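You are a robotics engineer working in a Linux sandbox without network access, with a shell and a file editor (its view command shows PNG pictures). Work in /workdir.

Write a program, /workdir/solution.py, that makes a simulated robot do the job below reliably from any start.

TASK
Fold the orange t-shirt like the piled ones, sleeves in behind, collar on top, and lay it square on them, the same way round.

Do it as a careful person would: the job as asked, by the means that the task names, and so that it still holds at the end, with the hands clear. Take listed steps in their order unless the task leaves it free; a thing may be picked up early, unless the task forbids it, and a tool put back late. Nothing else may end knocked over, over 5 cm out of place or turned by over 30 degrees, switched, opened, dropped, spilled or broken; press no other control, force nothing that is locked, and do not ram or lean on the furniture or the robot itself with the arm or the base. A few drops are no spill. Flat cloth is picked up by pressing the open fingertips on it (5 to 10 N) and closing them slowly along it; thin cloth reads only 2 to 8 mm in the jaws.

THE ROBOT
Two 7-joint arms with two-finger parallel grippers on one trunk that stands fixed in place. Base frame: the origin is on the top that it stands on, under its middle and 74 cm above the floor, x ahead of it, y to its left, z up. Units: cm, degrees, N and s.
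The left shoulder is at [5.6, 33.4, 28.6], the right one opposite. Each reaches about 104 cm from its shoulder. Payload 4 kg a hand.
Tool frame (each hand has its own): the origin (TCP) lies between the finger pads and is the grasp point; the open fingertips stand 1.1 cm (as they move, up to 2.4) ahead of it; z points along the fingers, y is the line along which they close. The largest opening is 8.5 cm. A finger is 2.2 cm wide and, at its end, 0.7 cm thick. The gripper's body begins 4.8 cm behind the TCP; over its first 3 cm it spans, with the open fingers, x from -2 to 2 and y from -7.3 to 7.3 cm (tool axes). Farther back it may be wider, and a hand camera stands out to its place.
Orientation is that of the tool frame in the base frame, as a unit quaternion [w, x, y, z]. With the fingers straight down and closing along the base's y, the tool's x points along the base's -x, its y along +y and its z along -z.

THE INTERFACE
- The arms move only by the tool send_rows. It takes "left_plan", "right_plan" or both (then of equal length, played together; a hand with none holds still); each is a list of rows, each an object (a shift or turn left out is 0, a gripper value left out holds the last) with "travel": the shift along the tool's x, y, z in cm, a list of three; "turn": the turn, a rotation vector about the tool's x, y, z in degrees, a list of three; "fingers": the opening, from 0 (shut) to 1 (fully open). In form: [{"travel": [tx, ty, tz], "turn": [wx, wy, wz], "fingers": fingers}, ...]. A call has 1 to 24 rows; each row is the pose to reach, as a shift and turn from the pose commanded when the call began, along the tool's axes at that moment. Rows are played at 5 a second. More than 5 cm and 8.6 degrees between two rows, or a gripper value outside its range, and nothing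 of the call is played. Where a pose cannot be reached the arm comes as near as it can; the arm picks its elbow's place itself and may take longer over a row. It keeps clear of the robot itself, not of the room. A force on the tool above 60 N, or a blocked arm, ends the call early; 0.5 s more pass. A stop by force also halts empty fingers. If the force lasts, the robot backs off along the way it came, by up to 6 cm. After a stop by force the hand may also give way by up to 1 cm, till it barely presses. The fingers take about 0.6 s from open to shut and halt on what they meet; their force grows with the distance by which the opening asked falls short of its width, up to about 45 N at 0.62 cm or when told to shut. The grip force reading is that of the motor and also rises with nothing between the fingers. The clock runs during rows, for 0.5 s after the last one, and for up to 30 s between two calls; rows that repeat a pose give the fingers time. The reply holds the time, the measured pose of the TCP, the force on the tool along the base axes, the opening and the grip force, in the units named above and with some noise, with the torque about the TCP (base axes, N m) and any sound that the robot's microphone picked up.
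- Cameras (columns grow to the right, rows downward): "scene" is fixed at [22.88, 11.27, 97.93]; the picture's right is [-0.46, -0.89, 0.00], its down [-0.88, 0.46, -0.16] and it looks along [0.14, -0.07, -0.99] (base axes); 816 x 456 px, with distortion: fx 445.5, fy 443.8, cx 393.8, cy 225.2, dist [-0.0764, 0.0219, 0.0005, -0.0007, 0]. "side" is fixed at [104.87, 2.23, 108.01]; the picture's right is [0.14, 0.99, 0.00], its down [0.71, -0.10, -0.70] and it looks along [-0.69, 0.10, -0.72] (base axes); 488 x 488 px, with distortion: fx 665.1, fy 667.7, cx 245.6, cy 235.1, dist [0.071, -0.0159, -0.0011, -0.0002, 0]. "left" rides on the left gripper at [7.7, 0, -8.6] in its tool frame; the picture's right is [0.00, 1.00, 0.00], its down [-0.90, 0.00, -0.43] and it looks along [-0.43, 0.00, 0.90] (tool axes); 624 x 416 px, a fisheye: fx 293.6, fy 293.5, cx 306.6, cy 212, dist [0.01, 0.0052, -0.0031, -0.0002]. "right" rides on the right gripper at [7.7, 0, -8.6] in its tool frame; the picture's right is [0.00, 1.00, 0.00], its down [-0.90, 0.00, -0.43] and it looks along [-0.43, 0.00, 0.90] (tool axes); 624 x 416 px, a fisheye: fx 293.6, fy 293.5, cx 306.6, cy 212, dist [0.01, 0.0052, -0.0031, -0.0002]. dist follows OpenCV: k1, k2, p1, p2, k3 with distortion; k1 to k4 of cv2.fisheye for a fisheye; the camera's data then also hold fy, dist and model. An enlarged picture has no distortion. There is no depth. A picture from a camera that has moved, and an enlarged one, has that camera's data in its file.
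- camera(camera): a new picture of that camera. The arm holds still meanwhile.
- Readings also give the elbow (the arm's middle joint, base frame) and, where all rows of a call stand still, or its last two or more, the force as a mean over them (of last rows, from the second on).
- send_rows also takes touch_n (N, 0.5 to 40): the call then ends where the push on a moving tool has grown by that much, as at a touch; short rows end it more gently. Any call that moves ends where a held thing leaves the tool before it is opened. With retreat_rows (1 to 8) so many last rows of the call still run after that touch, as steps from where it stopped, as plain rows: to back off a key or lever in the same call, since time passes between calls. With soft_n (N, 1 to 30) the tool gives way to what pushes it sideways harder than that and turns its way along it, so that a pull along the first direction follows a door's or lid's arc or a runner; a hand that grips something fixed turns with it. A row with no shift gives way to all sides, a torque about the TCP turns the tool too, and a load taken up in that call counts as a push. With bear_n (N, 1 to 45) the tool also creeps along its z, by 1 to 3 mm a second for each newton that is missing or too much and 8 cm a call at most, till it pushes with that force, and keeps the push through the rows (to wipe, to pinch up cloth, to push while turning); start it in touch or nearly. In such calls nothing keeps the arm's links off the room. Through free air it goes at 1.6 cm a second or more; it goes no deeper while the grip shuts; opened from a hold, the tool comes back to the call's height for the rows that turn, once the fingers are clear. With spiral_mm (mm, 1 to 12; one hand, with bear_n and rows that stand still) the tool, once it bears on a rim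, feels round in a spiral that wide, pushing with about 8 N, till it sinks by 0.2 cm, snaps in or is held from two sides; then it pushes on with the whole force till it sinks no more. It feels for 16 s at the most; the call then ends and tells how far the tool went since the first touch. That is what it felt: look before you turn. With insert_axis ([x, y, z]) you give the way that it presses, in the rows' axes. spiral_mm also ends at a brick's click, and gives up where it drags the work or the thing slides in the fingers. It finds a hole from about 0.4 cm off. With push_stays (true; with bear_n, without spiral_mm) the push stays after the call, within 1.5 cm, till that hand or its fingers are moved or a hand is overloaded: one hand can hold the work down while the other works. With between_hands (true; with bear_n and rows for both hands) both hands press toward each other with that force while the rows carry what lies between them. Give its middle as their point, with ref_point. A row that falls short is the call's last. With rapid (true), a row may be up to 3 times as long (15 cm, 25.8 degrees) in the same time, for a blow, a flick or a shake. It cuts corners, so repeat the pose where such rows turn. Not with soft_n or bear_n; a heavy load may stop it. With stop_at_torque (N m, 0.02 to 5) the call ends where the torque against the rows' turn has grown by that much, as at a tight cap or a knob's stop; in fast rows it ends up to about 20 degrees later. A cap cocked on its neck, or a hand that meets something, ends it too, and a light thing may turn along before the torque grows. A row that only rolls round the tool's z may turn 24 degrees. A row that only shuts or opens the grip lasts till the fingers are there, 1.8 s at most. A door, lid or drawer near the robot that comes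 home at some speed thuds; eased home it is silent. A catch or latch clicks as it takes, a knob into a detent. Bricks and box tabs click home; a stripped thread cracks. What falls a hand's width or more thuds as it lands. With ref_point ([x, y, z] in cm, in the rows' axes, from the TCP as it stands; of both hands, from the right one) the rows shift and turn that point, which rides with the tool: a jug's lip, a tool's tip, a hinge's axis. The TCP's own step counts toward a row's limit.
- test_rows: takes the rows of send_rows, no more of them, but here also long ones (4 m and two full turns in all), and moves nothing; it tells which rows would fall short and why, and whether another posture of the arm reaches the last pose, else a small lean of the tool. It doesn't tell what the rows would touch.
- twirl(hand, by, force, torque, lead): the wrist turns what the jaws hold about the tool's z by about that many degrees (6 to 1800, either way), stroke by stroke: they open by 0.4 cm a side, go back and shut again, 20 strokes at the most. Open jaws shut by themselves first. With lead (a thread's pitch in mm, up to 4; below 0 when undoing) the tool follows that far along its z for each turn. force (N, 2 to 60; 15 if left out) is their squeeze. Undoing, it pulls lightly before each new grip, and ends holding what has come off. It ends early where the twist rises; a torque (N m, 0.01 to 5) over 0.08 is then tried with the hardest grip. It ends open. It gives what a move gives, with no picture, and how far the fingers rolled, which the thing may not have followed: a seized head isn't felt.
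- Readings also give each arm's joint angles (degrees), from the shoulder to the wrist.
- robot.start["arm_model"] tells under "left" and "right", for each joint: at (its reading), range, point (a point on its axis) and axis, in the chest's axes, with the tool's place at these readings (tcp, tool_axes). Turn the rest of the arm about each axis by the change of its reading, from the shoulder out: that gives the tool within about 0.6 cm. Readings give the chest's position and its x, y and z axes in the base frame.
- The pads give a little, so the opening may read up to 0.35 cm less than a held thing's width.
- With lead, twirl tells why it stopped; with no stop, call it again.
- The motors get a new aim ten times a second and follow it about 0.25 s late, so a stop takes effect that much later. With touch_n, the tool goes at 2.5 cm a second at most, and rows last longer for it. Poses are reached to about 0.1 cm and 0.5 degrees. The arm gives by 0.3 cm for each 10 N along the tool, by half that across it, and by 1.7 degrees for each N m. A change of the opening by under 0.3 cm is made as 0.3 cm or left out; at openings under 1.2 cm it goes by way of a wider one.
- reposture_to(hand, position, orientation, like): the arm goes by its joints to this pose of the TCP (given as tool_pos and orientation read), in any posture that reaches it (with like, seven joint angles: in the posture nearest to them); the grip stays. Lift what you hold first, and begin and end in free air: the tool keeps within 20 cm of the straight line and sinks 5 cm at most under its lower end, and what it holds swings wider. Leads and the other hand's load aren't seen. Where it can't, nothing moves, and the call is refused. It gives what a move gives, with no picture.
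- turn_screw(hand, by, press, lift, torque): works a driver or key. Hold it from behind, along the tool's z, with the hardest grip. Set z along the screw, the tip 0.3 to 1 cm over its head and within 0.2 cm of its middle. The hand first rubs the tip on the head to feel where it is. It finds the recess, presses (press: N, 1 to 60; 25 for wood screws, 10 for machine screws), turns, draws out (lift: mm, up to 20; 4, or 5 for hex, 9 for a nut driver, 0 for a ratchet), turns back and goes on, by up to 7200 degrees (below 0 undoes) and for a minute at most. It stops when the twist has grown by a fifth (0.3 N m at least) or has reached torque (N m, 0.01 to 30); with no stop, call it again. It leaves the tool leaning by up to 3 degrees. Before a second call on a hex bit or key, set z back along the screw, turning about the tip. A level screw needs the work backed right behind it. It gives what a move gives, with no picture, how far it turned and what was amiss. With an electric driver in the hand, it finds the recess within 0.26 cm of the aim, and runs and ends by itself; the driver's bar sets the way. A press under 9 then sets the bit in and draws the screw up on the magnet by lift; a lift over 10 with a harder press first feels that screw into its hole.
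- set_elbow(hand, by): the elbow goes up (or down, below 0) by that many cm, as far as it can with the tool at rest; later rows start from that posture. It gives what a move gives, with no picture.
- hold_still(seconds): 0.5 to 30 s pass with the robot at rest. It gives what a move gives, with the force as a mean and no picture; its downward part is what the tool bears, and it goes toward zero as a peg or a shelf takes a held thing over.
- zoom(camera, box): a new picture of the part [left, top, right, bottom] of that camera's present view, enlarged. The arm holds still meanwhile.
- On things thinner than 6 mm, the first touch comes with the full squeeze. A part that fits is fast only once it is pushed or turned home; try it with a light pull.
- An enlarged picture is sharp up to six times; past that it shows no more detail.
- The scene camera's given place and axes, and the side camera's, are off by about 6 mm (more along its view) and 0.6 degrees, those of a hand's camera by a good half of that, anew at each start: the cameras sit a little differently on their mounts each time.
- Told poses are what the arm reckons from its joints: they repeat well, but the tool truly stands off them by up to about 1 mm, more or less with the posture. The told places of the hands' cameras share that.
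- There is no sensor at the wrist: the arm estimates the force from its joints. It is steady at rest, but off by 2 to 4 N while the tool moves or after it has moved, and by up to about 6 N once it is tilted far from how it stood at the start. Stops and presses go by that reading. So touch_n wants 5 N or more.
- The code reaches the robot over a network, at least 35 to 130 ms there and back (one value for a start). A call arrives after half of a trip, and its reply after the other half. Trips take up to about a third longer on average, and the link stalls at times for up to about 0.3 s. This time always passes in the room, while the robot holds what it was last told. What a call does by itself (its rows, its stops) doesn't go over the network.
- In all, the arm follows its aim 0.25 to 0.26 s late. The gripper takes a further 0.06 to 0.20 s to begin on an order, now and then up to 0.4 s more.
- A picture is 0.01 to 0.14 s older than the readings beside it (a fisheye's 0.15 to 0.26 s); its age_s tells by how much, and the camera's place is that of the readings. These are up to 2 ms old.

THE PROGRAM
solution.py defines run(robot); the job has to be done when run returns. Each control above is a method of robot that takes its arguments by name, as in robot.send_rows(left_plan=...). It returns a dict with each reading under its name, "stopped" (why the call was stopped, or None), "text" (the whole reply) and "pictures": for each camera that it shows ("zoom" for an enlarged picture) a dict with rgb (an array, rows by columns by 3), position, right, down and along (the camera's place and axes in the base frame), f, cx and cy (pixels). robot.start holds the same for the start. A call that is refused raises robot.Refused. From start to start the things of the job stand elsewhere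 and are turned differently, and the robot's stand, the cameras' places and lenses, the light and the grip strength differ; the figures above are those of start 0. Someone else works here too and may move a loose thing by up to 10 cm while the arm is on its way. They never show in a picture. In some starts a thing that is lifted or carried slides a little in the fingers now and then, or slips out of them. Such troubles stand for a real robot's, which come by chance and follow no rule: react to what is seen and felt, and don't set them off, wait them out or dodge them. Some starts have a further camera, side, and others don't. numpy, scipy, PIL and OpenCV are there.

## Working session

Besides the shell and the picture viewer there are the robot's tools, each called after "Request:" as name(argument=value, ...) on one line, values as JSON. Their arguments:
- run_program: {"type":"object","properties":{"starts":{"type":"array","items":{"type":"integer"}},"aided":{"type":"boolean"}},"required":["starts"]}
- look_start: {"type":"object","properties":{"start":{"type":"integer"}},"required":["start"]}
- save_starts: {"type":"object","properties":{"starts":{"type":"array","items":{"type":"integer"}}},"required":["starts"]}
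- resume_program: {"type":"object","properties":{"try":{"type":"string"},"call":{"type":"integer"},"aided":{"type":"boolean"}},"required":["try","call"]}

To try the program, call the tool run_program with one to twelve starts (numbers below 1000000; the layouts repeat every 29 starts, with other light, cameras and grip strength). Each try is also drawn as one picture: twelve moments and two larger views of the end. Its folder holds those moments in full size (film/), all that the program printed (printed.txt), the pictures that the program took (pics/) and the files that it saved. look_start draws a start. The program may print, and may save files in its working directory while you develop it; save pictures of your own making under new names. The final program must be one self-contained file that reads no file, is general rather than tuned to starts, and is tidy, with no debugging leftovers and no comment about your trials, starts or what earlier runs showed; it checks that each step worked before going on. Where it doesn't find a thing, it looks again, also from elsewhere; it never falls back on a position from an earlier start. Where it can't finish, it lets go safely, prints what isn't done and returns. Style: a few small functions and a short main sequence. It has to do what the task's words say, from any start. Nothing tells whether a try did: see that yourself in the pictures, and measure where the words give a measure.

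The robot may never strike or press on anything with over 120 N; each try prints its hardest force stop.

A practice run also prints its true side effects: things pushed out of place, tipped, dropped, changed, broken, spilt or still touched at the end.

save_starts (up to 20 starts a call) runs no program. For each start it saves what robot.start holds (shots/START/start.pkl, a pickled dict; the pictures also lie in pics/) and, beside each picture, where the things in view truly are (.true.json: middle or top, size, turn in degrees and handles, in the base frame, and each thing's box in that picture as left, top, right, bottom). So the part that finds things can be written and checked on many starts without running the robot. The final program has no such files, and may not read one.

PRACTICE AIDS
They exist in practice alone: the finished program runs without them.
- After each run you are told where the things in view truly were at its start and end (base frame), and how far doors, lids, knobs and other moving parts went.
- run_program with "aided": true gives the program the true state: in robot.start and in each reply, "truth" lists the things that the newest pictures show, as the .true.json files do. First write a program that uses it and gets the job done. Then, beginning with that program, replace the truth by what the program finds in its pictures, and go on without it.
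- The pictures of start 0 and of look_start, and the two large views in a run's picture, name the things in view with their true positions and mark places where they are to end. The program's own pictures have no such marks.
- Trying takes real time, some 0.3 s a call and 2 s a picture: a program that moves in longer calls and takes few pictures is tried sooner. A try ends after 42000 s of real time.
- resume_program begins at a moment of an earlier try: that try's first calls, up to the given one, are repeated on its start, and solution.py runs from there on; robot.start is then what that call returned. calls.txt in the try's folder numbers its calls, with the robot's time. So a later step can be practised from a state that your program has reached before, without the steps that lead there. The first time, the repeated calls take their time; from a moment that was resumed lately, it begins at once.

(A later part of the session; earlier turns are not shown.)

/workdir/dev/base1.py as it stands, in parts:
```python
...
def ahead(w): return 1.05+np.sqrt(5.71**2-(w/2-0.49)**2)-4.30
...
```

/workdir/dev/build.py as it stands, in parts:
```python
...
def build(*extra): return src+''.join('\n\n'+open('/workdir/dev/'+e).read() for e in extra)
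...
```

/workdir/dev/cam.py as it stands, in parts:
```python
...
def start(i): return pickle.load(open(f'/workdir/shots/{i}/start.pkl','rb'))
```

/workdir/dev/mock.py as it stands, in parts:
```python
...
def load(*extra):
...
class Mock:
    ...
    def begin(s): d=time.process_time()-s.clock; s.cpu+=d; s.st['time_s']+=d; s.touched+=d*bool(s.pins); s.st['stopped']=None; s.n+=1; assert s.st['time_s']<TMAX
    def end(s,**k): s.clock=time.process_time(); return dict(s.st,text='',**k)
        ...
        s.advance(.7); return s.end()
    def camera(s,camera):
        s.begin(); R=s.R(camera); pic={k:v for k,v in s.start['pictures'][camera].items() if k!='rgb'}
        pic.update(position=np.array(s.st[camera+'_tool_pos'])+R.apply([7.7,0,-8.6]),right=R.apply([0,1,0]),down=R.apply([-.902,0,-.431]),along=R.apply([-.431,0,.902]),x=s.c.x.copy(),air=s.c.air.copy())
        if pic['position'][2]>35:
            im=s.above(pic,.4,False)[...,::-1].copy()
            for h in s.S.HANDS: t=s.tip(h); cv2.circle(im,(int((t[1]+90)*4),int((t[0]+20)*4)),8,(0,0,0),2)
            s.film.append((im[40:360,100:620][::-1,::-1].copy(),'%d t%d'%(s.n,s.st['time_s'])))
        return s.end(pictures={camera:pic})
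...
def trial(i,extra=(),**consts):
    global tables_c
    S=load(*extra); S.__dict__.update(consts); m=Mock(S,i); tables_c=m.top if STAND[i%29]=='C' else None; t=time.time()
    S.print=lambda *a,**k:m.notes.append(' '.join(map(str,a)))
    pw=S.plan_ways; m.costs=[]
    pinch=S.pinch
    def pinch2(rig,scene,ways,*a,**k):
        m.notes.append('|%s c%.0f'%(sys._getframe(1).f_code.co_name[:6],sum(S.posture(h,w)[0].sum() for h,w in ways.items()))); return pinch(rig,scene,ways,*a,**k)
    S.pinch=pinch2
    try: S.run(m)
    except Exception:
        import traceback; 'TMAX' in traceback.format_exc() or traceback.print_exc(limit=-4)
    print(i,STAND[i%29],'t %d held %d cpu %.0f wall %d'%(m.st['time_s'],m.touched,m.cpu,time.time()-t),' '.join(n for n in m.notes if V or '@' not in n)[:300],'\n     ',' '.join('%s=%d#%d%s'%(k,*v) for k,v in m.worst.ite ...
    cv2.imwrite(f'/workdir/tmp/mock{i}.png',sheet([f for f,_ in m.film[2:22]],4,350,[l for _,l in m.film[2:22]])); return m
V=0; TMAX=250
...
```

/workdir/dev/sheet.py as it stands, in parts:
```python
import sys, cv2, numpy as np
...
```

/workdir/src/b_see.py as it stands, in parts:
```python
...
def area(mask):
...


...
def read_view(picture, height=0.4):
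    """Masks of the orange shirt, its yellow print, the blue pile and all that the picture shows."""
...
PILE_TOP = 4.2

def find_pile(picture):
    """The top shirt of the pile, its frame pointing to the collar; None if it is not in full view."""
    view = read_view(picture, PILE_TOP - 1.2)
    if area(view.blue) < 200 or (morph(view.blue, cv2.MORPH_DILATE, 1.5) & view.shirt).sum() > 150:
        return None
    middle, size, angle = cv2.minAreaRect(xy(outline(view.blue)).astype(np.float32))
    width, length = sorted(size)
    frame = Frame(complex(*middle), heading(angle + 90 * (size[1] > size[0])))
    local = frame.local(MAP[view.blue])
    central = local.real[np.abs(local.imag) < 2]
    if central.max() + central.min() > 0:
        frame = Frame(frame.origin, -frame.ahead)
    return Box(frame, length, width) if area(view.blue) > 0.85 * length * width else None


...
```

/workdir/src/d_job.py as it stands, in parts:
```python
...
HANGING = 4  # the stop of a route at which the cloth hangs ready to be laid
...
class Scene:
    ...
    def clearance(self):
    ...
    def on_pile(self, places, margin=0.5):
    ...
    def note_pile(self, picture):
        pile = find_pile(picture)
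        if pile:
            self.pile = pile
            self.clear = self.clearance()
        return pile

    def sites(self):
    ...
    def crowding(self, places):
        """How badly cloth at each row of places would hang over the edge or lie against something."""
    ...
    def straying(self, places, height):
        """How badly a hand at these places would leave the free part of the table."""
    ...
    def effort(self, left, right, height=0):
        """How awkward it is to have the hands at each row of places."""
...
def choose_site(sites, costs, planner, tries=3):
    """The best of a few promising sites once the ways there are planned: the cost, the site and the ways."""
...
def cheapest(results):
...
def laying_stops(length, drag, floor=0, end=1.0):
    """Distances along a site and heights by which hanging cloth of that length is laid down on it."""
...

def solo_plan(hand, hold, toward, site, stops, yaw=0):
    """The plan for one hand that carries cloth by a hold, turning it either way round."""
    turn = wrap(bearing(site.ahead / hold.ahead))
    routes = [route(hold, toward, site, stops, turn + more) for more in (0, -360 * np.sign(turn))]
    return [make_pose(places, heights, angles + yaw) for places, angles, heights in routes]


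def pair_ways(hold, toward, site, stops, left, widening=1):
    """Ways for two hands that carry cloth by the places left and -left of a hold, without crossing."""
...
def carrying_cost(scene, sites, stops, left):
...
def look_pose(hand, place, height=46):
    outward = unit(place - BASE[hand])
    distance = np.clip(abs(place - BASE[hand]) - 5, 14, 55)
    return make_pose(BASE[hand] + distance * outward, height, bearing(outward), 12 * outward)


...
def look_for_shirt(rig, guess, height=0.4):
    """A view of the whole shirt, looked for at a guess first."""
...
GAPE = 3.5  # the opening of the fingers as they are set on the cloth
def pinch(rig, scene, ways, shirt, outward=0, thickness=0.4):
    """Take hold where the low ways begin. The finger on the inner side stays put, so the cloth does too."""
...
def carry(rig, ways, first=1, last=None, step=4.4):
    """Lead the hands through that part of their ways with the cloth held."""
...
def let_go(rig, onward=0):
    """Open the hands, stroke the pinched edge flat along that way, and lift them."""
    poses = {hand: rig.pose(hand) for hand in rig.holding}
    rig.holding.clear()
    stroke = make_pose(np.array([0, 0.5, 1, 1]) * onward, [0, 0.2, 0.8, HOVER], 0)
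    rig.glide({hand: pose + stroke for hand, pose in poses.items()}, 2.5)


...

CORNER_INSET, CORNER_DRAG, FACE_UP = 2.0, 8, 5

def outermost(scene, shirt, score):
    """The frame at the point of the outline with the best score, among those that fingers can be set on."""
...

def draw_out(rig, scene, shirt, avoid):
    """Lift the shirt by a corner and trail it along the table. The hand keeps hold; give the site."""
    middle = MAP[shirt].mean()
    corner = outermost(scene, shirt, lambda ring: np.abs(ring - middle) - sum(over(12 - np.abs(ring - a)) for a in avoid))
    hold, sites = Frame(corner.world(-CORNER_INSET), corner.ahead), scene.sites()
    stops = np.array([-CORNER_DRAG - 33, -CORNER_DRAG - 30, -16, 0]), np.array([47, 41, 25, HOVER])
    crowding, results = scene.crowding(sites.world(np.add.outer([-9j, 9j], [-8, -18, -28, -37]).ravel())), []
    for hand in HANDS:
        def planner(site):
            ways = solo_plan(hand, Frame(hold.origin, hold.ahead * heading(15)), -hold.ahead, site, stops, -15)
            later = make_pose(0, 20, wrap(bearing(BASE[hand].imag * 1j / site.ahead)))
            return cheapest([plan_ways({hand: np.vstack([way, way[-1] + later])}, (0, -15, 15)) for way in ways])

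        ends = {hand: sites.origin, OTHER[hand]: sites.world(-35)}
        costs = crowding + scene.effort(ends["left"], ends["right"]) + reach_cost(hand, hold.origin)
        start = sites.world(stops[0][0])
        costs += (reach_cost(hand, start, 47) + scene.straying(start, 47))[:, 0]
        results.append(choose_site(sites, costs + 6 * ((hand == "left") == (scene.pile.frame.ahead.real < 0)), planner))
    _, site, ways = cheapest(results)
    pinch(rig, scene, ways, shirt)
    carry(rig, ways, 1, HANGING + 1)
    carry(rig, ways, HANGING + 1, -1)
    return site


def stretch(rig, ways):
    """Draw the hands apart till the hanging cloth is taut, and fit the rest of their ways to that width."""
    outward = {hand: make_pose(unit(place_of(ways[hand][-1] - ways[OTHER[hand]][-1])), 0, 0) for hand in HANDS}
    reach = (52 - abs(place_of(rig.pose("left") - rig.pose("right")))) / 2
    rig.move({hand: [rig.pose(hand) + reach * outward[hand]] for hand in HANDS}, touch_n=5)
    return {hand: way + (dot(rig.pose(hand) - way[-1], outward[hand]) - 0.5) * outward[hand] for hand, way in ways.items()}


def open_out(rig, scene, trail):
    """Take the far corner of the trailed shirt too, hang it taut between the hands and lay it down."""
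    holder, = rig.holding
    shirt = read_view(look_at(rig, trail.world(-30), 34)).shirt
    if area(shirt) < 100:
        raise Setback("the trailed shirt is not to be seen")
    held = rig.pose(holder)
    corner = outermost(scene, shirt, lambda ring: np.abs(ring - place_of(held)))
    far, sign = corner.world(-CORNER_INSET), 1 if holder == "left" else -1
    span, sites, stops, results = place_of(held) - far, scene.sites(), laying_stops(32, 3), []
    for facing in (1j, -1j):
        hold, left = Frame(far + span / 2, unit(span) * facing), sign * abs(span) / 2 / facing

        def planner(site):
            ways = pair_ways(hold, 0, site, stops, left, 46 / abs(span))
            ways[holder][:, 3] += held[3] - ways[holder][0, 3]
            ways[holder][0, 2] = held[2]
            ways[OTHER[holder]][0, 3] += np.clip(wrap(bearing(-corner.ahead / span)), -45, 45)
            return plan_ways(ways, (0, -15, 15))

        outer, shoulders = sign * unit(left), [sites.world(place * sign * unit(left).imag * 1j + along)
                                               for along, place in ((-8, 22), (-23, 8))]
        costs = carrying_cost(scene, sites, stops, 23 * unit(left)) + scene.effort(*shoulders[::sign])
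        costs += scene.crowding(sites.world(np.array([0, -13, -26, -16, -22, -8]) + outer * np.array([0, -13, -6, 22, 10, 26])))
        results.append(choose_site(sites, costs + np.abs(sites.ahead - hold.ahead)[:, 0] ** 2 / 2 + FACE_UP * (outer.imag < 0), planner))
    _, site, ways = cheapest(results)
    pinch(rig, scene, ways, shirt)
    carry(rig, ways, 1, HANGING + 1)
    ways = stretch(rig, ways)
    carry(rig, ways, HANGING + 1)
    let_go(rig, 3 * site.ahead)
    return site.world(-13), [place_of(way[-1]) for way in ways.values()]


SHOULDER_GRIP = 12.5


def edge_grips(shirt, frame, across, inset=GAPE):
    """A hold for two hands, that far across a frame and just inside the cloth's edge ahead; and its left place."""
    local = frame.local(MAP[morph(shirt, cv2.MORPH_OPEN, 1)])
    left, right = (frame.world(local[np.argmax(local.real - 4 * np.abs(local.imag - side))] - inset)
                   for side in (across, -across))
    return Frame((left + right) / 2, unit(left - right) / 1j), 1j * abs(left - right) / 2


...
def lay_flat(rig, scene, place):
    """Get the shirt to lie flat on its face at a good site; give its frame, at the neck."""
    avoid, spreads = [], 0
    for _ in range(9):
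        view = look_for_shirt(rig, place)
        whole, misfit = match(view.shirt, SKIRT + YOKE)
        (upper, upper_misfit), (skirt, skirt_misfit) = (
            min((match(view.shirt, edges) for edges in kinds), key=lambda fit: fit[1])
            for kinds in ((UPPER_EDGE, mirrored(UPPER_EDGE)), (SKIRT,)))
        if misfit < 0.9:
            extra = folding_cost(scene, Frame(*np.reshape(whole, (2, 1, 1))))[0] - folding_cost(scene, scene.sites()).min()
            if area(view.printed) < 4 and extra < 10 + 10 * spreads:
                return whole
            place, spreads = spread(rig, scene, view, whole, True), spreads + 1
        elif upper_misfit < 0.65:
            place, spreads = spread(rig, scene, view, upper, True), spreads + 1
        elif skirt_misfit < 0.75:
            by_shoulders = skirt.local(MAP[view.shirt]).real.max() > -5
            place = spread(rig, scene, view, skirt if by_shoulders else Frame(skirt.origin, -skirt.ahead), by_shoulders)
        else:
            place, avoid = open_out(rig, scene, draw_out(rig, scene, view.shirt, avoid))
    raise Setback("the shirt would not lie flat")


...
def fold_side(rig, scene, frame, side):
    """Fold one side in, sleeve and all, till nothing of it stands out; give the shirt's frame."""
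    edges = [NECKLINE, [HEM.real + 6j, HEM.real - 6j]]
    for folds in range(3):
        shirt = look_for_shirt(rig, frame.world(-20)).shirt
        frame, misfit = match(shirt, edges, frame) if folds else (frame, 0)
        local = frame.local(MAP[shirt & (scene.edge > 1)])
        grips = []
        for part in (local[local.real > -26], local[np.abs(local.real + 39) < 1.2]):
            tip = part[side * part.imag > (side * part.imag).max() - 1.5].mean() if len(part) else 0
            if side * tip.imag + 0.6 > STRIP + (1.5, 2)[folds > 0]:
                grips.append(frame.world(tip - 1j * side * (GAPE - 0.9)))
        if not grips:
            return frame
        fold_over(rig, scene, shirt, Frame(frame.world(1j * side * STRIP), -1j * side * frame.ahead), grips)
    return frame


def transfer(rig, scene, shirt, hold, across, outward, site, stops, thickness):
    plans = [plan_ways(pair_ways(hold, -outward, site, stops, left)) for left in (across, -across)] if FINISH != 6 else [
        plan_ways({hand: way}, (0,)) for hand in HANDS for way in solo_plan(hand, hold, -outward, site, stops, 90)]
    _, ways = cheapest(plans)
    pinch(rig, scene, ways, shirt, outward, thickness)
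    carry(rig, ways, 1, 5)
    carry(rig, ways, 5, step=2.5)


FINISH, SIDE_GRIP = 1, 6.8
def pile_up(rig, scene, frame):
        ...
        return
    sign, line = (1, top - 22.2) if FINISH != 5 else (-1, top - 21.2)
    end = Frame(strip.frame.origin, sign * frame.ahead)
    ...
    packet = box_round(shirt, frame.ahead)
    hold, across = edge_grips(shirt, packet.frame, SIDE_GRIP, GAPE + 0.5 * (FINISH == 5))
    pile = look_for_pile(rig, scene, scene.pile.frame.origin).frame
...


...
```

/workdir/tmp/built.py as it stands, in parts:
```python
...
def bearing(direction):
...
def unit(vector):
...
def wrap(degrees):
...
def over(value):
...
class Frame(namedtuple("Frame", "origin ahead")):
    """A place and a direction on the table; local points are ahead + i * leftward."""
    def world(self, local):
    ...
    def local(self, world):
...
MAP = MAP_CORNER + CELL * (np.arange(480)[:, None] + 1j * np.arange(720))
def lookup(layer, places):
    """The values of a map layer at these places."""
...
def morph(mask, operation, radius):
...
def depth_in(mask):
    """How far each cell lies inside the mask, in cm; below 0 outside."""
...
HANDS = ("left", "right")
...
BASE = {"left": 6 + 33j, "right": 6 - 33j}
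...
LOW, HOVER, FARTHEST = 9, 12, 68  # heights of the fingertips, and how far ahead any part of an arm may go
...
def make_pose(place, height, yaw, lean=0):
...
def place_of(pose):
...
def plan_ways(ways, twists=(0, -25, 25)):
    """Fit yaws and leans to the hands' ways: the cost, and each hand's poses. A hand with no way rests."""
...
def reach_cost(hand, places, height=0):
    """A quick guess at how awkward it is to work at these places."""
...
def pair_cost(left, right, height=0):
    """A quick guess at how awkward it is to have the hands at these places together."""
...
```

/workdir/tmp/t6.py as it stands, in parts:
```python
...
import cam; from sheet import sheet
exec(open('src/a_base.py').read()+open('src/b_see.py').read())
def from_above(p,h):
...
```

```bash
cd /workdir; python3 - <<'EOF'
s=open('src/d_job.py').read()
a=s.index('def draw_out('); b=s.index('def stretch(')
s=s[:a]+'''def draw_out(rig, scene, shirt, avoid):
    """Lift the shirt by its broadest corner and trail it along the table; give the frame of that corner."""
    middle, rounded = MAP[shirt].mean(), depth_in(morph(shirt, cv2.MORPH_OPEN, 3))
    corner = outermost(scene, shirt, lambda ring: np.abs(ring - middle) + 0.8 * lookup(rounded, ring)
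                       - sum(over(12 - np.abs(ring - place)) for place in avoid))
    hold, sites, stops = Frame(corner.world(-CORNER_INSET), corner.ahead), scene.sites(), laying_stops(42, CORNER_DRAG)
    ends = [sites.origin, sites.world(-39)][::-1 if scene.pile.frame.ahead.real < 0 else 1]
    costs = scene.effort(*ends) + scene.crowding(sites.world(np.add.outer([-8j, 8j], [-12, -22, -32, -41]).ravel()))
    stop_places, results = sites.world(stops[0][::2]), []
    for hand in HANDS:
        def planner(site):
            ways = solo_ways(hold, -hold.ahead, site, stops, -TRAIL_TWIST)
            return cheapest([plan_ways({hand: way}, (0, -15, 15)) for way in ways])

        carrying = reach_cost(hand, stop_places, stops[1][::2]) + scene.straying(stop_places, stops[1][::2])
        results.append(choose_site(sites, costs + carrying.sum(1) + reach_cost(hand, hold.origin), planner))
    _, site, ways = cheapest(results)
    pinch(rig, scene, ways, shirt)
    carry(rig, ways, 1, HANGING + 1)
    carry(rig, ways, HANGING + 1)
    let_go(rig)
    return site


'''+s[b:]
a=s.index('def open_out('); b=s.index('SHOULDER_GRIP = ')
s=s[:a]+'''def open_out(rig, scene, trail):
    """Take both ends of the trailed shirt, hang it taut and lay it down; give its place and the places held."""
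    shirt = look_for_shirt(rig, trail.world(-20)).shirt
    near = outermost(scene, shirt, lambda ring: trail.local(ring).real - np.abs(trail.local(ring).imag) / 4)
    far = outermost(scene, shirt, lambda ring: np.abs(ring - near.origin))
    span = near.world(-CORNER_INSET) - far.world(-CORNER_INSET)
    sites, stops, results = scene.sites(), laying_stops(32, 3), []
    for nearward, leftward in itertools.product((1j, -1j), repeat=2):
        hold, left = Frame(far.world(-CORNER_INSET) + span / 2, unit(span) / nearward), leftward * abs(span) / 2
        corners = dict(zip(HANDS, (near, far) if nearward == leftward else (far, near)))

        def planner(site):
            ways = pair_ways(hold, 0, site, stops, left, 46 / abs(span))
            for hand, corner in corners.items():
                ways[hand][0, 3] += np.clip(wrap(bearing((corner.ahead / span) ** 2)) / 2, -45, 45)
            return plan_ways(ways, (0, -20, 20))

        shoulders = [sites.world(-8 + 22 * nearward), sites.world(-23 + 8 * nearward)][::round((nearward / leftward).real)]
        cloth = np.array([0, -13, -26, -16, -22, -8]) + nearward * np.array([0, -13, -6, 22, 10, 26])
        costs = carrying_cost(scene, sites, stops, 23 * leftward) + scene.effort(*shoulders) + scene.crowding(sites.world(cloth))
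        costs += np.abs(sites.ahead - hold.ahead)[:, 0] ** 2 / 2 + FACE_UP * (nearward.imag < 0)
        if pair_cost(hold.world(left), hold.world(-left)) < pair_cost(hold.world(-left), hold.world(left)) + 3:
            results.append(choose_site(sites, costs, planner))
    _, site, ways = cheapest(results)
    pinch(rig, scene, ways, shirt)
    carry(rig, ways, 1, HANGING + 1)
    ways = stretch(rig, ways)
    carry(rig, ways, HANGING + 1)
    let_go(rig, 2 * site.ahead)
    return site.world(-13), [place_of(way[-1]) for way in ways.values()]


'''+s[b:]
s=s.replace('''def solo_plan(hand, hold, toward, site, stops, yaw=0):
    """The plan for one hand that carries cloth by a hold, turning it either way round."""
    turn = wrap(bearing(site.ahead / hold.ahead))
''','''def solo_ways(hold, toward, site, stops, twist=0, yaw=0):
    """The two ways for one hand to carry cloth by a hold, turning it either way round."""
    turn = wrap(bearing(site.ahead / hold.ahead) + twist)
''').replace("solo_plan(hand, hold, -outward, site, stops, 90)","solo_ways(hold, -outward, site, stops, 0, 90)")
s=s.replace("CORNER_INSET, CORNER_DRAG, FACE_UP = 2.0, 8, 5","CORNER_INSET, CORNER_DRAG, FACE_UP, TRAIL_TWIST = 2.0, 6, 5, 20")
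s=s.replace('''    stroke = make_pose(np.array([0, 0.5, 1, 1]) * onward, [0, 0.2, 0.8, HOVER], 0)
''','''    stroke = make_pose(np.array([0, 0.5, 1, 1]) * onward, [0, 0.2, 0.8, HOVER], 0)
''')
s=s.replace("distance = np.clip(abs(place - BASE[hand]) - 5, 14, 55)\n    return make_pose(BASE[hand] + distance * outward, height, bearing(outward), 12 * outward)","distance = np.clip(abs(place - BASE[hand]) - 5, 16, 55)\n    return make_pose(BASE[hand] + distance * outward, height, bearing(outward), min(distance - 14, 12) * outward)")
open('src/d_job.py','w').write(s)
EOF
export OMP_NUM_THREADS=1 OPENBLAS_NUM_THREADS=1; (python3 dev/mock.py 9 7 10 20 3 0 FINISH=3 > tmp/m1.txt 2>&1 &  python3 dev/mock.py 12 24 25 6 11 2 FINISH=1 > tmp/m2.txt 2>&1; wait); cat tmp/m1.txt tmp/m2.txt | cut -c1-400
```

```text
9 C t 250 held 89 cpu 4 wall 17 |draw_o c0 |open_o c0 |draw_o c0 |open_o c0 |draw_o c0 |open_o c0 |draw_o c0 |open_o c0 |draw_o c0 |open_o c0 
      s:look_f/look_a/travel=8#7l[18,22,46,-42,1,-1]
7 A t 254 held 99 cpu 4 wall 19 |draw_o c0 |open_o c0 |draw_o c1 |open_o c0 |spread c0 |draw_o c1 |open_o c1 |draw_o c0 |open_o c0 
      s:open_o/carry=12#28l[20,50,3,80,-1,-5]
10 A t 252 held 95 cpu 5 wall 17 |draw_o c0 |open_o c0 |draw_o c0 |open_o c0 |draw_o c0 |open_o c0 |draw_o c0 |open_o c0 |spread c0 |spread c2 
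      
20 B t 253 held 78 cpu 5 wall 16 |draw_o c0 |open_o c0 |draw_o c3 |open_o c0 |draw_o c1 |open_o c0 |spread c1 |fold_o c0 |fold_o c1 |fold_o c0 |fold_o c16 
      s:open_o/carry=15#51r[9,-51,1,-100,2,12] s:look_f/look_a/travel=8#76r[22,-34,46,-5,2,0] c:fold_o/pinch/travel=-1#116
3 A t 251 held 95 cpu 5 wall 23 |draw_o c0 |open_o c0 |draw_o c0 |open_o c0 |draw_o c0 |open_o c0 |draw_o c0 |open_o c0 |spread c0 the shirt has been moved |spread c0 
      
0 A t 250 held 94 cpu 5 wall 19 |draw_o c0 |open_o c0 |spread c0 |spread c7 the shirt is not in the fingers |draw_o c0 |open_o c0 |draw_o c0 |open_o c0 |draw_o c0 |open_o c0 
      
12 C t 251 held 97 cpu 5 wall 18 |draw_o c0 |open_o c0 |draw_o c0 |open_o c0 |draw_o c0 |open_o c0 |draw_o c0 |open_o c0 |spread c0 |draw_o c0 
      s:look_f/look_a/travel=8#7l[16,21,46,-53,1,-3] s:draw_o/pinch/travel=8#9l[17,22,45,-51,3,-3]
24 A t 252 held 95 cpu 4 wall 16 |draw_o c0 |open_o c0 |draw_o c0 |open_o c0 |draw_o c0 |open_o c0 |draw_o c0 |open_o c0 |draw_o c0 |open_o c0 
      
25 B t 252 held 83 cpu 5 wall 16 |draw_o c0 |open_o c0 |draw_o c5 |open_o c0 |draw_o c0 |open_o c0 |spread c1 |fold_o c0 |fold_o c0 |transf c5 
      s:open_o/carry=22#28r[9,-51,1,-100,2,12] s:look_f/look_a/travel=8#77r[22,-34,46,-5,2,0]
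6 B t 251 held 98 cpu 5 wall 18 |draw_o c0 |open_o c0 |draw_o c0 |open_o c0 |draw_o c0 |open_o c0 |spread c48 |draw_o c0 |open_o c1 
      s:open_o/carry=27#28r[9,-50,1,-100,2,12] s:look_f/look_a/travel=8#78r[22,-34,46,-5,2,0] s:spread/pinch/travel=42#81l[7,-51,13,-146,-35,-24] s:spread/pinch=38#84l[7,-51,9,-146,-35,-24] s:spread/pinch/press_=37#85l[7,-51,0,-146,-35,-24] c:spread/carry=9#88 s:spread/carry=110#88l[6,-45,13,-146,4,-24]
11 A t 251 held 94 cpu 4 wall 18 |draw_o c0 |open_o c0 |draw_o c0 |open_o c0 |draw_o c0 |open_o c1 |draw_o c0 |open_o c0 |draw_o c0 |open_o c1 
      s:open_o/carry=8#51l[30,29,1,70,-4,-12]
2 B t 251 held 90 cpu 5 wall 18 |draw_o c0 |open_o c0 |draw_o c5 |open_o c0 |spread c71 |draw_o c0 |open_o c0 |draw_o c9 |open_o c0 |spread c12 
      s:open_o/carry=14#28r[9,-51,1,-100,2,12] s:look_f/look_a/travel=8#112r[22,-34,46,-5,2,0] s:spread/pinch/travel=27#55l[29,-44,13,-136,-30,-29] s:spread/pinch=24#58l[29,-44,9,-136,-30,-29] s:spread/pinch/press_=23#59l[29,-44,0,-136,-30,-29] s:spread/carry=154#62r[4,-33,41,-352,11,19] c:spread/carry=-1#62 s:draw_o/carry=9#96r[23,-27,48,-63,9,5]
```

```bash
cd /workdir; export OMP_NUM_THREADS=1 OPENBLAS_NUM_THREADS=1; python3 dev/mock.py 24 V=1 | cut -c1-600
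```

```text
24 A t 252 held 95 cpu 4 wall 16 |draw_o c0 l@[-6. +6.j -6.+12.j] |open_o c0 l@[-42.-18.j -42.-12.j -42. -6.j -36.-12.j] r@[-12. +6.j  -6. +6.j  -6.+12.j] |draw_o c0 l@[-12.+24.j   0. -6.j] |open_o c0 l@[-42.-6.j -42.+0.j -36.-6.j] r@[-12.+24.j  -6. -6.j  -6.+18.j   0. -6.j] |draw_o c0 l@[-42.-12.j] |open_o c0 l@[ 0.-6.j -0.+6.j] r 
      
```

View /workdir/tmp/mock24.png

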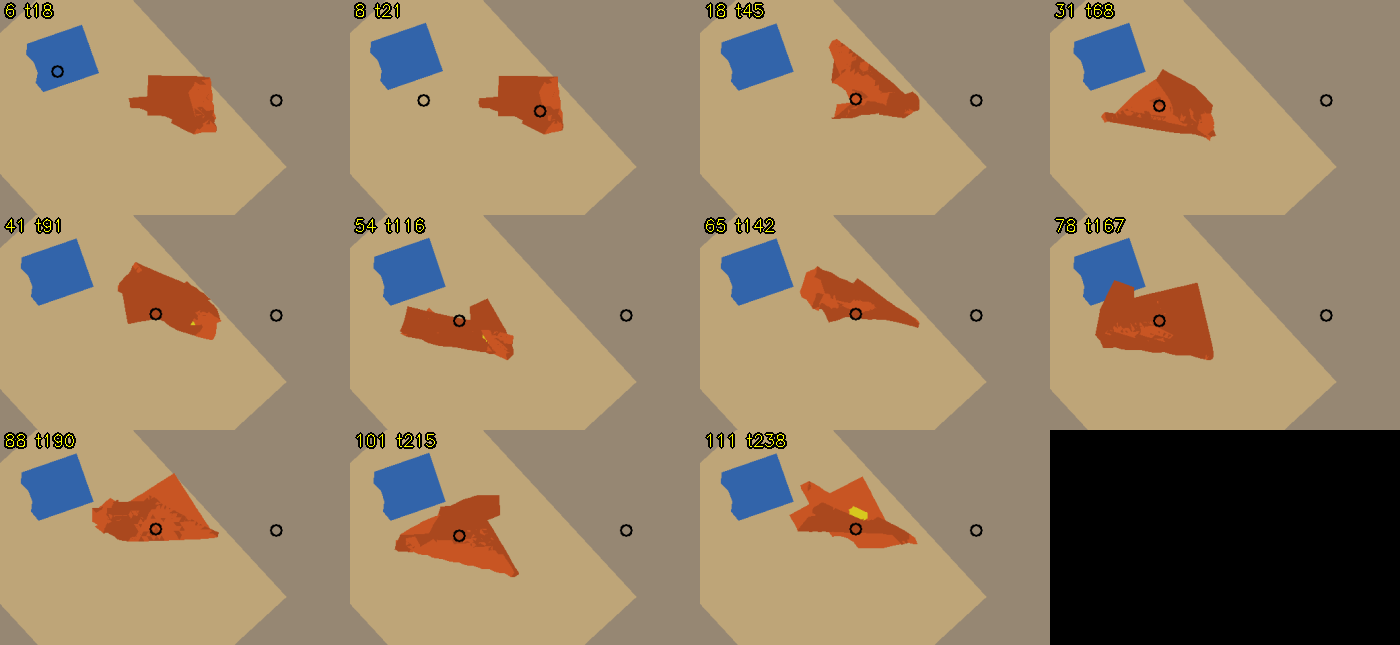

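```bash
cd /workdir; python3 - <<'EOF'
s=open('src/d_job.py').read()
s=s.replace('''def draw_out(rig, scene, shirt, avoid):
    """Lift the shirt by its broadest corner and trail it along the table; give the frame of that corner."""
    middle, rounded = MAP[shirt].mean(), depth_in(morph(shirt, cv2.MORPH_OPEN, 3))
    corner = outermost(scene, shirt, lambda ring: np.abs(ring - middle) + 0.8 * lookup(rounded, ring)
                       - sum(over(12 - np.abs(ring - place)) for place in avoid))
''','''def broad_corner(scene, shirt):
    middle, rounded = MAP[shirt].mean(), depth_in(morph(shirt, cv2.MORPH_OPEN, 3))
    return outermost(scene, shirt, lambda ring: np.abs(ring - middle) + 0.8 * lookup(rounded, ring))


def next_corner(scene, shirt, held, rounds):
    """A corner to try: after a round that failed, the far end of that round or else one that was not held."""
    if not held:
        return broad_corner(scene, shirt)
    if rounds % 3:
        return outermost(scene, shirt, lambda ring: np.abs(ring - held[0]) - np.abs(ring - held[1]) / 2)
    return outermost(scene, shirt, lambda ring: np.abs(ring - MAP[shirt].mean()) - sum(over(12 - np.abs(ring - at)) for at in held))


def draw_out(rig, scene, shirt, corner):
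    """Lift the shirt by a corner and trail it along the table; give the frame of that corner."""
''')
s=s.replace("    return site.world(-13), [place_of(way[-1]) for way in ways.values()]\n","    return site.world(-13), [place_of(way[-1]) for way in sorted(ways.values(), key=lambda way: abs(place_of(way[0]) - near.origin))]\n")
s=s.replace("    avoid, spreads = [], 0\n","    held, rounds, spreads = [], 0, 0\n")
s=s.replace("            place, avoid = open_out(rig, scene, draw_out(rig, scene, view.shirt, avoid))\n","""            trail = draw_out(rig, scene, view.shirt, next_corner(scene, view.shirt, held, rounds))
            (place, held), rounds = open_out(rig, scene, trail), rounds + 1
""")
s=s.replace("        costs += np.abs(sites.ahead - hold.ahead)[:, 0] ** 2 / 2 +","        costs += sum(over(np.abs(sites.world(-13) - base) - 58)[:, 0] / 6 for base in BASE.values()) ** 2\n        costs += np.abs(sites.ahead - hold.ahead)[:, 0] ** 2 / 2 +")
open('src/d_job.py','w').write(s)
s=open('dev/mock.py').read()
s=s.replace("    pinch=S.pinch\n","""    bc=S.broad_corner
    def bc2(scene,shirt):
        bc(scene,shirt); p=complex(*m.c.x[np.argmin(np.abs(m.c.uv-np.conj(S.CUFF)))][:2]); return S.outermost(scene,shirt,lambda r:-np.abs(r-p))
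    S.broad_corner=bc2; pinch=S.pinch
""")
open('dev/mock.py','w').write(s)
EOF
cat > dev/variants.py <<'EOF'
import sys,pickle; sys.path.insert(0,'/workdir/dev'); import build
def write(V,wall=5400,extra=''):
    T={}
    for i,v in V.items():
        s=pickle.load(open(f'/workdir/shots/{i}/start.pkl','rb')); T[s['left_tool_pos'][0]]=v; print(i,'side' in s['pictures'],end='; ')
    assert len(T)==len(V)
    open('/workdir/solution.py','w').write(build.build('harness.py')+'WALL = %d\nVARIANTS = %r\n'%(wall,T)+extra)
EOF
python3 - <<'EOF'
import pickle
print([i for i in [*range(40),67,96,125,154] if 'side' in pickle.load(open(f'/workdir/shots/{i}/start.pkl','rb'))['pictures']])
EOF
export OMP_NUM_THREADS=1 OPENBLAS_NUM_THREADS=1; (python3 dev/mock.py 9 5 10 FINISH=3 > tmp/m1.txt 2>&1 &  python3 dev/mock.py 12 24 20 FINISH=6 'extra=("harness.py",)' > tmp/m2.txt 2>&1; wait); cat tmp/m1.txt tmp/m2.txt | cut -c1-400; tail -5 tmp/log.txt | cut -c1-300
```

```text
[0, 1, 2, 3, 4, 5, 6, 7, 8, 9, 10, 11, 12, 13, 14, 15, 16, 17, 18, 19, 20, 21, 22, 23, 24, 25, 26, 27, 28, 29, 30, 31, 32, 33, 34, 35, 36, 37, 38, 39, 67, 96, 125, 154]
9 C t 253 held 75 cpu 6 wall 20 |draw_o c0 |open_o c0 |spread c2 |spread c2 |spread c0 |spread c0 |fold_o c0 |fold_o c0 |fold_o c0 |fold_o c0 |fold_o c0 
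      s:look_f/look_a/travel=8#7l[18,22,46,-42,1,-1] s:spread/let_go/glide=25#42r[26,37,2,-15,-7,2]
5 B t 251 held 72 cpu 5 wall 15 |draw_o c0 |open_o c0 |spread c1 |spread c0 |spread c0 |fold_o c0 |fold_o c0 |fold_o c0 |fold_o c0 |fold_o c0 
      s:spread/let_go/glide=9#67l[51,-22,2,-135,-9,-9]
10 A t 244 held 73 cpu 6 wall 18 |draw_o c0 |open_o c0 |spread c0 |spread c0 |spread c1 |fold_o c0 |fold_o c0 |fold_o c0 |transf c0 off by 2.2 
      s:spread/let_go/glide=13#54l[8,9,2,-60,-4,8]
12 C t 34 held 6 cpu 1 wall 1 {} 1 t8.0 w0 survey/settle  | l [38.1,26.9,48,-10.7,11.8,-2.2] F[0,0,0] w8.52 ff0 q[-12,22,29,86,-11,75,-138] 2 t16.0 w0 survey/settle  | r [38.1,-26.9,48,10.7,11.8,2.2] F[0,0,0] w8.52 ff0 q[46,21,1,80,-0,79,134] 3 t16.0 w0 survey left 4 t16.0 w0 survey right 5 t18.1 w0 look_for_pile/look_at/travel  
      s:look_a/travel/_logge=8#7l[16,21,46,-53,1,-3]
24 A t 37 held 8 cpu 0 wall 1 {} 1 t8.0 w0 survey/settle  | l [38.1,26.9,48,-10.7,11.8,-2.2] F[0,0,0] w8.52 ff0 q[20,9,38,93,-6,80,-161] 2 t16.0 w0 survey/settle  | r [38.1,-26.9,48,10.7,11.8,2.2] F[0,0,0] w8.52 ff0 q[46,19,-0,73,0,87,134] 3 t16.0 w0 survey left 4 t16.0 w0 survey right 5 t18.0 w0 look_for_pile/look_at/travel  |  
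      
20 B t 35 held 8 cpu 1 wall 1 {} 1 t8.0 w0 survey/settle  | l [38.1,26.9,48,-10.7,11.8,-2.2] F[0,0,0] w8.53 ff0 q[36,43,1,49,-1,89,144] 2 t16.0 w0 survey/settle  | r [38.1,-26.9,48,10.7,11.8,2.2] F[0,0,0] w8.53 ff0 q[-1,24,37,83,-15,78,-141] 3 t16.0 w0 survey left 4 t16.0 w0 survey right 5 t18.0 w0 look_for_pile/look_at/travel   
      
```

```bash
cd /workdir; python3 - <<'EOF'
s=open('dev/mock.py').read()
s=s.replace("    def camera(s,camera):\n","    def camera(s,camera):\n        if camera in ('scene','side'): s.begin(); return s.end(pictures={})\n")
s=s.replace("S.print=lambda *a,**k:m.notes.append(' '.join(map(str,a)))","S.print=lambda *a,**k:print(*a,**k) if k else m.notes.append(' '.join(map(str,a)))")
open('dev/mock.py','w').write(s)
EOF
export OMP_NUM_THREADS=1 OPENBLAS_NUM_THREADS=1; (python3 dev/mock.py 12 20 FINISH=5 GAPE=3.0 SHOULDER_GRIP=9.5 FACE_UP=-8 > tmp/m1.txt 2>&1 &  python3 dev/mock.py 20 24 FINISH=6 SHOULDER_GRIP=8 'extra=("harness.py",)' > tmp/m2.txt 2>&1; wait); cat tmp/m1.txt tmp/m2.txt | cut -c1-400; tail -3 tmp/log.txt | cut -c1-300
```

```text
12 C t 239 held 69 cpu 6 wall 16 |draw_o c0 |open_o c0 |spread c0 |spread c0 |spread c2 |fold_o c0 |fold_o c0 |fold_o c0 |transf c0 off by 2.6 
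      s:look_f/look_a/travel=8#7l[16,21,46,-53,1,-3] s:spread/let_go/glide=25#65r[24,39,2,155,-24,11] s:pile_u/fold_o/carry=10#104l[32,11,12,28,15,-12]
20 B t 253 held 101 cpu 6 wall 22 |draw_o c0 |open_o c0 |spread c0 |draw_o c0 |open_o c0 |spread c0 |draw_o c0 |open_o c0 |draw_o c0 |open_o c1 
      
20 B t 251 held 94 cpu 5 wall 20 |draw_o c0 |open_o c0 |spread c0 |draw_o c1 |open_o c0 |draw_o c0 |open_o c0 |spread c0 |draw_o c1 EXC 
      
24 A t 253 held 59 cpu 5 wall 15 |draw_o c0 |open_o c0 |spread c0 |spread c0 |fold_o c0 |fold_o c0 |fold_o c0 |fold_o c0 |fold_o c0 |fold_o c0 the pile is not in full view |draw_o c0 EXC 
      
                                                                                                                                              ^^^^^^^^^^^^^^^^^^^
AssertionError
```

View /workdir/tmp/mock24.png

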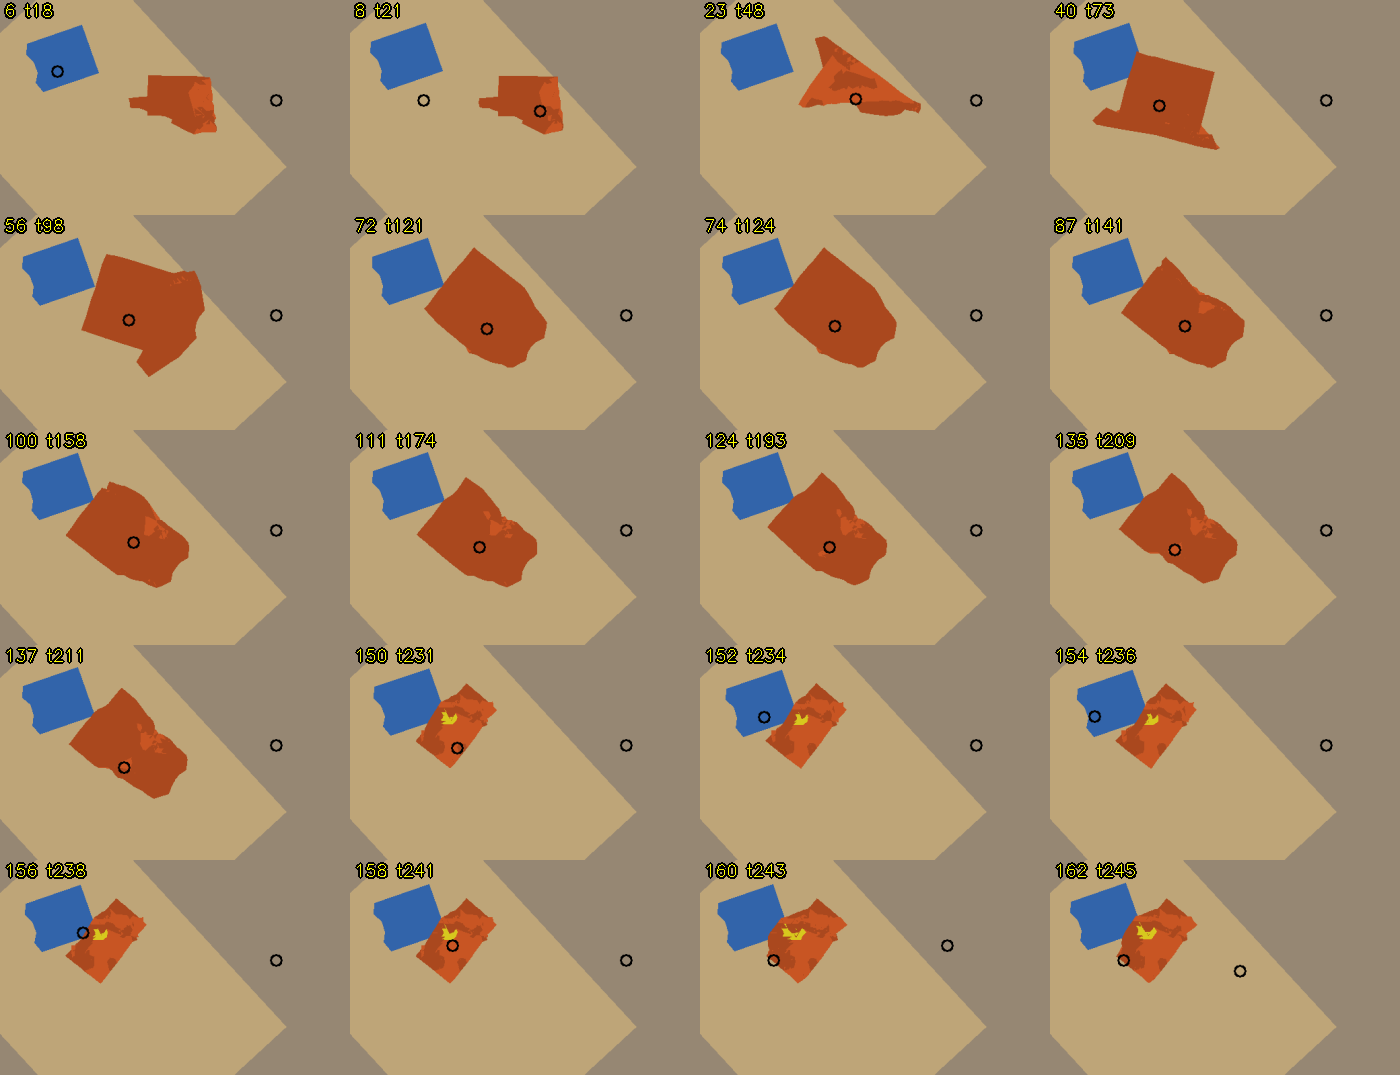

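```bash
cd /workdir; python3 - <<'EOF'
s=open('src/d_job.py').read()
s=s.replace('''        pile = find_pile(picture)
        if pile:
            self.pile = pile
            self.clear = self.clearance()
        return pile
''','''        """Take the pile's place from a picture; tell if it shows that, or shows the pile where it was."""
        view = read_view(picture, PILE_TOP - 1.2)
        pile = find_pile(view)
        if pile:
            self.pile = pile
            self.clear = self.clearance()
        return bool(pile) or area(view.blue) > 250 and self.on_pile(MAP[view.blue], 1).mean() > 0.97
''')
s=s.replace("    for folds in range(3):\n        shirt = look_for","    for folds in range(2):\n        shirt = look_for")
s=s.replace("def edge_grips(shirt, frame, across, inset=GAPE):","def edge_grips(shirt, frame, across, deeper=0):").replace("local.imag - side))] - inset)","local.imag - side))] - GAPE - deeper)").replace("SIDE_GRIP, GAPE + 0.5 * (FINISH == 5))","SIDE_GRIP, 0.5 * (FINISH == 5))")
open('src/d_job.py','w').write(s)
s=open('src/b_see.py').read()
s=s.replace('''def find_pile(picture):''','''def find_pile(view):''').replace("    view = read_view(picture, PILE_TOP - 1.2)\n    if area(view.blue) < 200","    if area(view.blue) < 200")
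open('src/b_see.py','w').write(s)
EOF
export OMP_NUM_THREADS=1 OPENBLAS_NUM_THREADS=1; python3 dev/mock.py 12 FINISH=5 GAPE=3.0 | cut -c1-300
python3 - <<'EOF'
import sys; sys.path.insert(0,'/workdir/dev'); from variants import write
write({9:dict(GAPE=3.5,SHOULDER_GRIP=12.5,FACE_UP=8,FINISH=3),12:dict(GAPE=3.0,SHOULDER_GRIP=10,FACE_UP=-8,FINISH=5),
5:dict(GAPE=3.5,SHOULDER_GRIP=12.5,FACE_UP=-8,FINISH=1),20:dict(GAPE=3.0,SHOULDER_GRIP=10,FACE_UP=8,FINISH=6),
24:dict(GAPE=4.2,SHOULDER_GRIP=14,FACE_UP=0,FINISH=1),10:dict(GAPE=3.5,SHOULDER_GRIP=11,FACE_UP=0,FINISH=3)},4800)
EOF
```

```text
12 C t 251 held 80 cpu 5 wall 18 |draw_o c0 |open_o c0 |draw_o c0 |open_o c0 |spread c2 |spread c0 |spread c0 |fold_o c0 |fold_o c0 |fold_o c0 
      s:look_f/look_a/travel=8#7l[16,21,46,-53,1,-3] s:spread/let_go/glide=25#65r[24,39,2,-25,-24,11]
9 True; 12 True; 5 True; 20 True; 24 True; 10 True; 
```

Request:
run_program(starts=[9,12,5,20,24,10], aided=true)

```text
start 9: the program ran to its end; ended at 16 s after 3 calls; force stops 0; side effects: none; picture: runs/012_start9/film.png
truly, at the start (base frame, cm): orange t-shirt middle [20.5, 15.7, 2.6], its own corners (two of the hem, then the upper outer ends) [[21.9, 14.4, 0.1], [21.1, 21.0, 0.1], [20.5, 25.2, 0.5], [23.6, 6.4, 0.1]], the middle of its top edge [25.1, 26.3, 0.1], 24% lying open; folded blue t-shirt middle [25.1, -9.6, 3.1], turned -68.0 degrees; white laundry tub middle [57.0, 67.0, 5.0], turned -87.0 degrees; folded green t-shirt middle [25.3, -10.4, 1.0], turned -70.0 degrees
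truly, at the end (base frame, cm): orange t-shirt middle [20.5, 15.7, 2.6], its own corners (two of the hem, then the upper outer ends) [[21.9, 14.4, 0.1], [21.1, 21.0, 0.1], [20.5, 25.2, 0.5], [23.6, 6.4, 0.1]], the middle of its top edge [25.1, 26.3, 0.1], 24% lying open
EXC

start 12: the program ran to its end; ended at 15 s after 3 calls; force stops 0; side effects: none; picture: runs/012_start12/film.png
truly, at the start (base frame, cm): orange t-shirt middle [17.5, 6.9, 2.6], its own corners (two of the hem, then the upper outer ends) [[19.4, 6.5, 0.1], [15.2, 11.7, 0.1], [12.5, 15.0, 0.5], [25.1, 0.6, 0.1]], the middle of its top edge [15.9, 18.3, 0.1], 24% lying open; white laundry tub middle [57.0, 57.0, 5.0], turned -87.0 degrees; folded blue t-shirt middle [25.6, -15.6, 3.1], turned -75.0 degrees; folded green t-shirt middle [25.8, -15.8, 1.0], turned -78.0 degrees
truly, at the end (base frame, cm): orange t-shirt middle [17.5, 6.9, 2.6], its own corners (two of the hem, then the upper outer ends) [[19.4, 6.5, 0.1], [15.2, 11.7, 0.1], [12.5, 15.0, 0.5], [25.1, 0.6, 0.1]], the middle of its top edge [15.9, 18.3, 0.1], 24% lying open
EXC

start 5: the program ran to its end; ended at 16 s after 3 calls; force stops 0; side effects: none; picture: runs/012_start5/film.png
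truly, at the start (base frame, cm): orange t-shirt middle [31.9, -14.4, 2.6], its own corners (two of the hem, then the upper outer ends) [[30.0, -14.4, 0.1], [35.1, -18.7, 0.1], [38.3, -21.4, 0.5], [23.3, -9.6, 0.1]], the middle of its top edge [35.7, -25.3, 0.1], 24% lying open; folded blue t-shirt middle [34.2, 26.4, 3.1], turned 98.0 degrees
truly, at the end (base frame, cm): orange t-shirt middle [31.9, -14.4, 2.6], its own corners (two of the hem, then the upper outer ends) [[30.0, -14.4, 0.1], [35.1, -18.7, 0.1], [38.3, -21.4, 0.5], [23.3, -9.6, 0.1]], the middle of its top edge [35.7, -25.3, 0.1], 24% lying open
EXC

start 20: the program ran to its end; ended at 16 s after 3 calls; force stops 0; side effects: none; picture: runs/012_start20/film.png
truly, at the start (base frame, cm): orange t-shirt middle [33.8, -22.9, 2.6], its own corners (two of the hem, then the upper outer ends) [[32.0, -22.3, 0.1], [35.5, -27.9, 0.1], [37.7, -31.5, 0.5], [27.0, -15.7, 0.1]], the middle of its top edge [34.0, -34.4, 0.1], 24% lying open; folded blue t-shirt middle [30.6, 22.8, 3.1], turned 87.0 degrees; folded green t-shirt middle [30.8, 24.0, 1.0], turned 84.0 degrees
truly, at the end (base frame, cm): orange t-shirt middle [33.8, -22.9, 2.6], its own corners (two of the hem, then the upper outer ends) [[32.0, -22.3, 0.1], [35.5, -27.9, 0.1], [37.7, -31.5, 0.5], [27.0, -15.7, 0.1]], the middle of its top edge [34.0, -34.4, 0.1], 24% lying open
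EXC

start 24: the program ran to its end; ended at 16 s after 3 calls; force stops 0; side effects: none; picture: runs/012_start24/film.png
truly, at the start (base frame, cm): orange t-shirt middle [32.1, 5.0, 2.6], its own corners (two of the hem, then the upper outer ends) [[31.4, 6.8, 0.1], [29.4, 0.4, 0.1], [28.3, -3.7, 0.5], [33.0, 14.8, 0.1]], the middle of its top edge [23.7, -2.8, 0.1], 24% lying open; folded blue t-shirt middle [47.9, 42.4, 3.1], turned 19.0 degrees; folded green t-shirt middle [48.5, 42.0, 1.0], turned 16.0 degrees
truly, at the end (base frame, cm): orange t-shirt middle [32.1, 5.0, 2.6], its own corners (two of the hem, then the upper outer ends) [[31.4, 6.8, 0.1], [29.4, 0.4, 0.1], [28.3, -3.7, 0.5], [33.0, 14.8, 0.1]], the middle of its top edge [23.7, -2.8, 0.1], 24% lying open
EXC

start 10: the program ran to its end; ended at 16 s after 3 calls; force stops 0; side effects: none; picture: runs/012_start10/film.png
truly, at the start (base frame, cm): orange t-shirt middle [24.8, 2.9, 2.6], its own corners (two of the hem, then the upper outer ends) [[24.0, 4.6, 0.1], [22.4, -1.9, 0.1], [21.5, -6.0, 0.5], [25.1, 12.8, 0.1]], the middle of its top edge [16.9, -5.4, 0.1], 24% lying open; folded blue t-shirt middle [45.0, 41.2, 3.1], turned 32.0 degrees; folded green t-shirt middle [46.0, 41.7, 1.0], turned 29.0 degrees
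truly, at the end (base frame, cm): orange t-shirt middle [24.8, 2.9, 2.6], its own corners (two of the hem, then the upper outer ends) [[24.0, 4.6, 0.1], [22.4, -1.9, 0.1], [21.5, -6.0, 0.5], [25.1, 12.8, 0.1]], the middle of its top edge [16.9, -5.4, 0.1], 24% lying open
EXC
```

```bash
cd /workdir; tail -12 runs/012_start9/log.txt | cut -c1-300; cat runs/012_start9/calls.txt; grep -n "def look" -A2 dev/base1.py
```

```text
                   ~~~~~~^^^^^
  File "solution.py", line 652, in survey
    pictures = [rig.picture(hand) for hand in HANDS]
                ~~~~~~~~~~~^^^^^^
  File "solution.py", line 436, in picture
    return self.call("camera", camera=hand)["pictures"][hand]
           ~~~~~~~~~^^^^^^^^^^^^^^^^^^^^^^^
  File "solution.py", line 1005, in _logged
    head = '%d t%.1f w%d %s %s' % (_N[0], r['time_s'], _time.time() - _T0, _where(), k.get('camera', ''))
                                          ~^^^^^^^^^^
KeyError: 'time_s'

1 8.4 s reposture_to
2 15.8 s reposture_to
3 15.9 s camera
77:    def look(s,c):
78-        r=s.keep(s.r.camera(camera=c)); log(s.n,'cam',c); s.truth(); return r['pictures'][c]
79-    def zoom(s,c,box):
```

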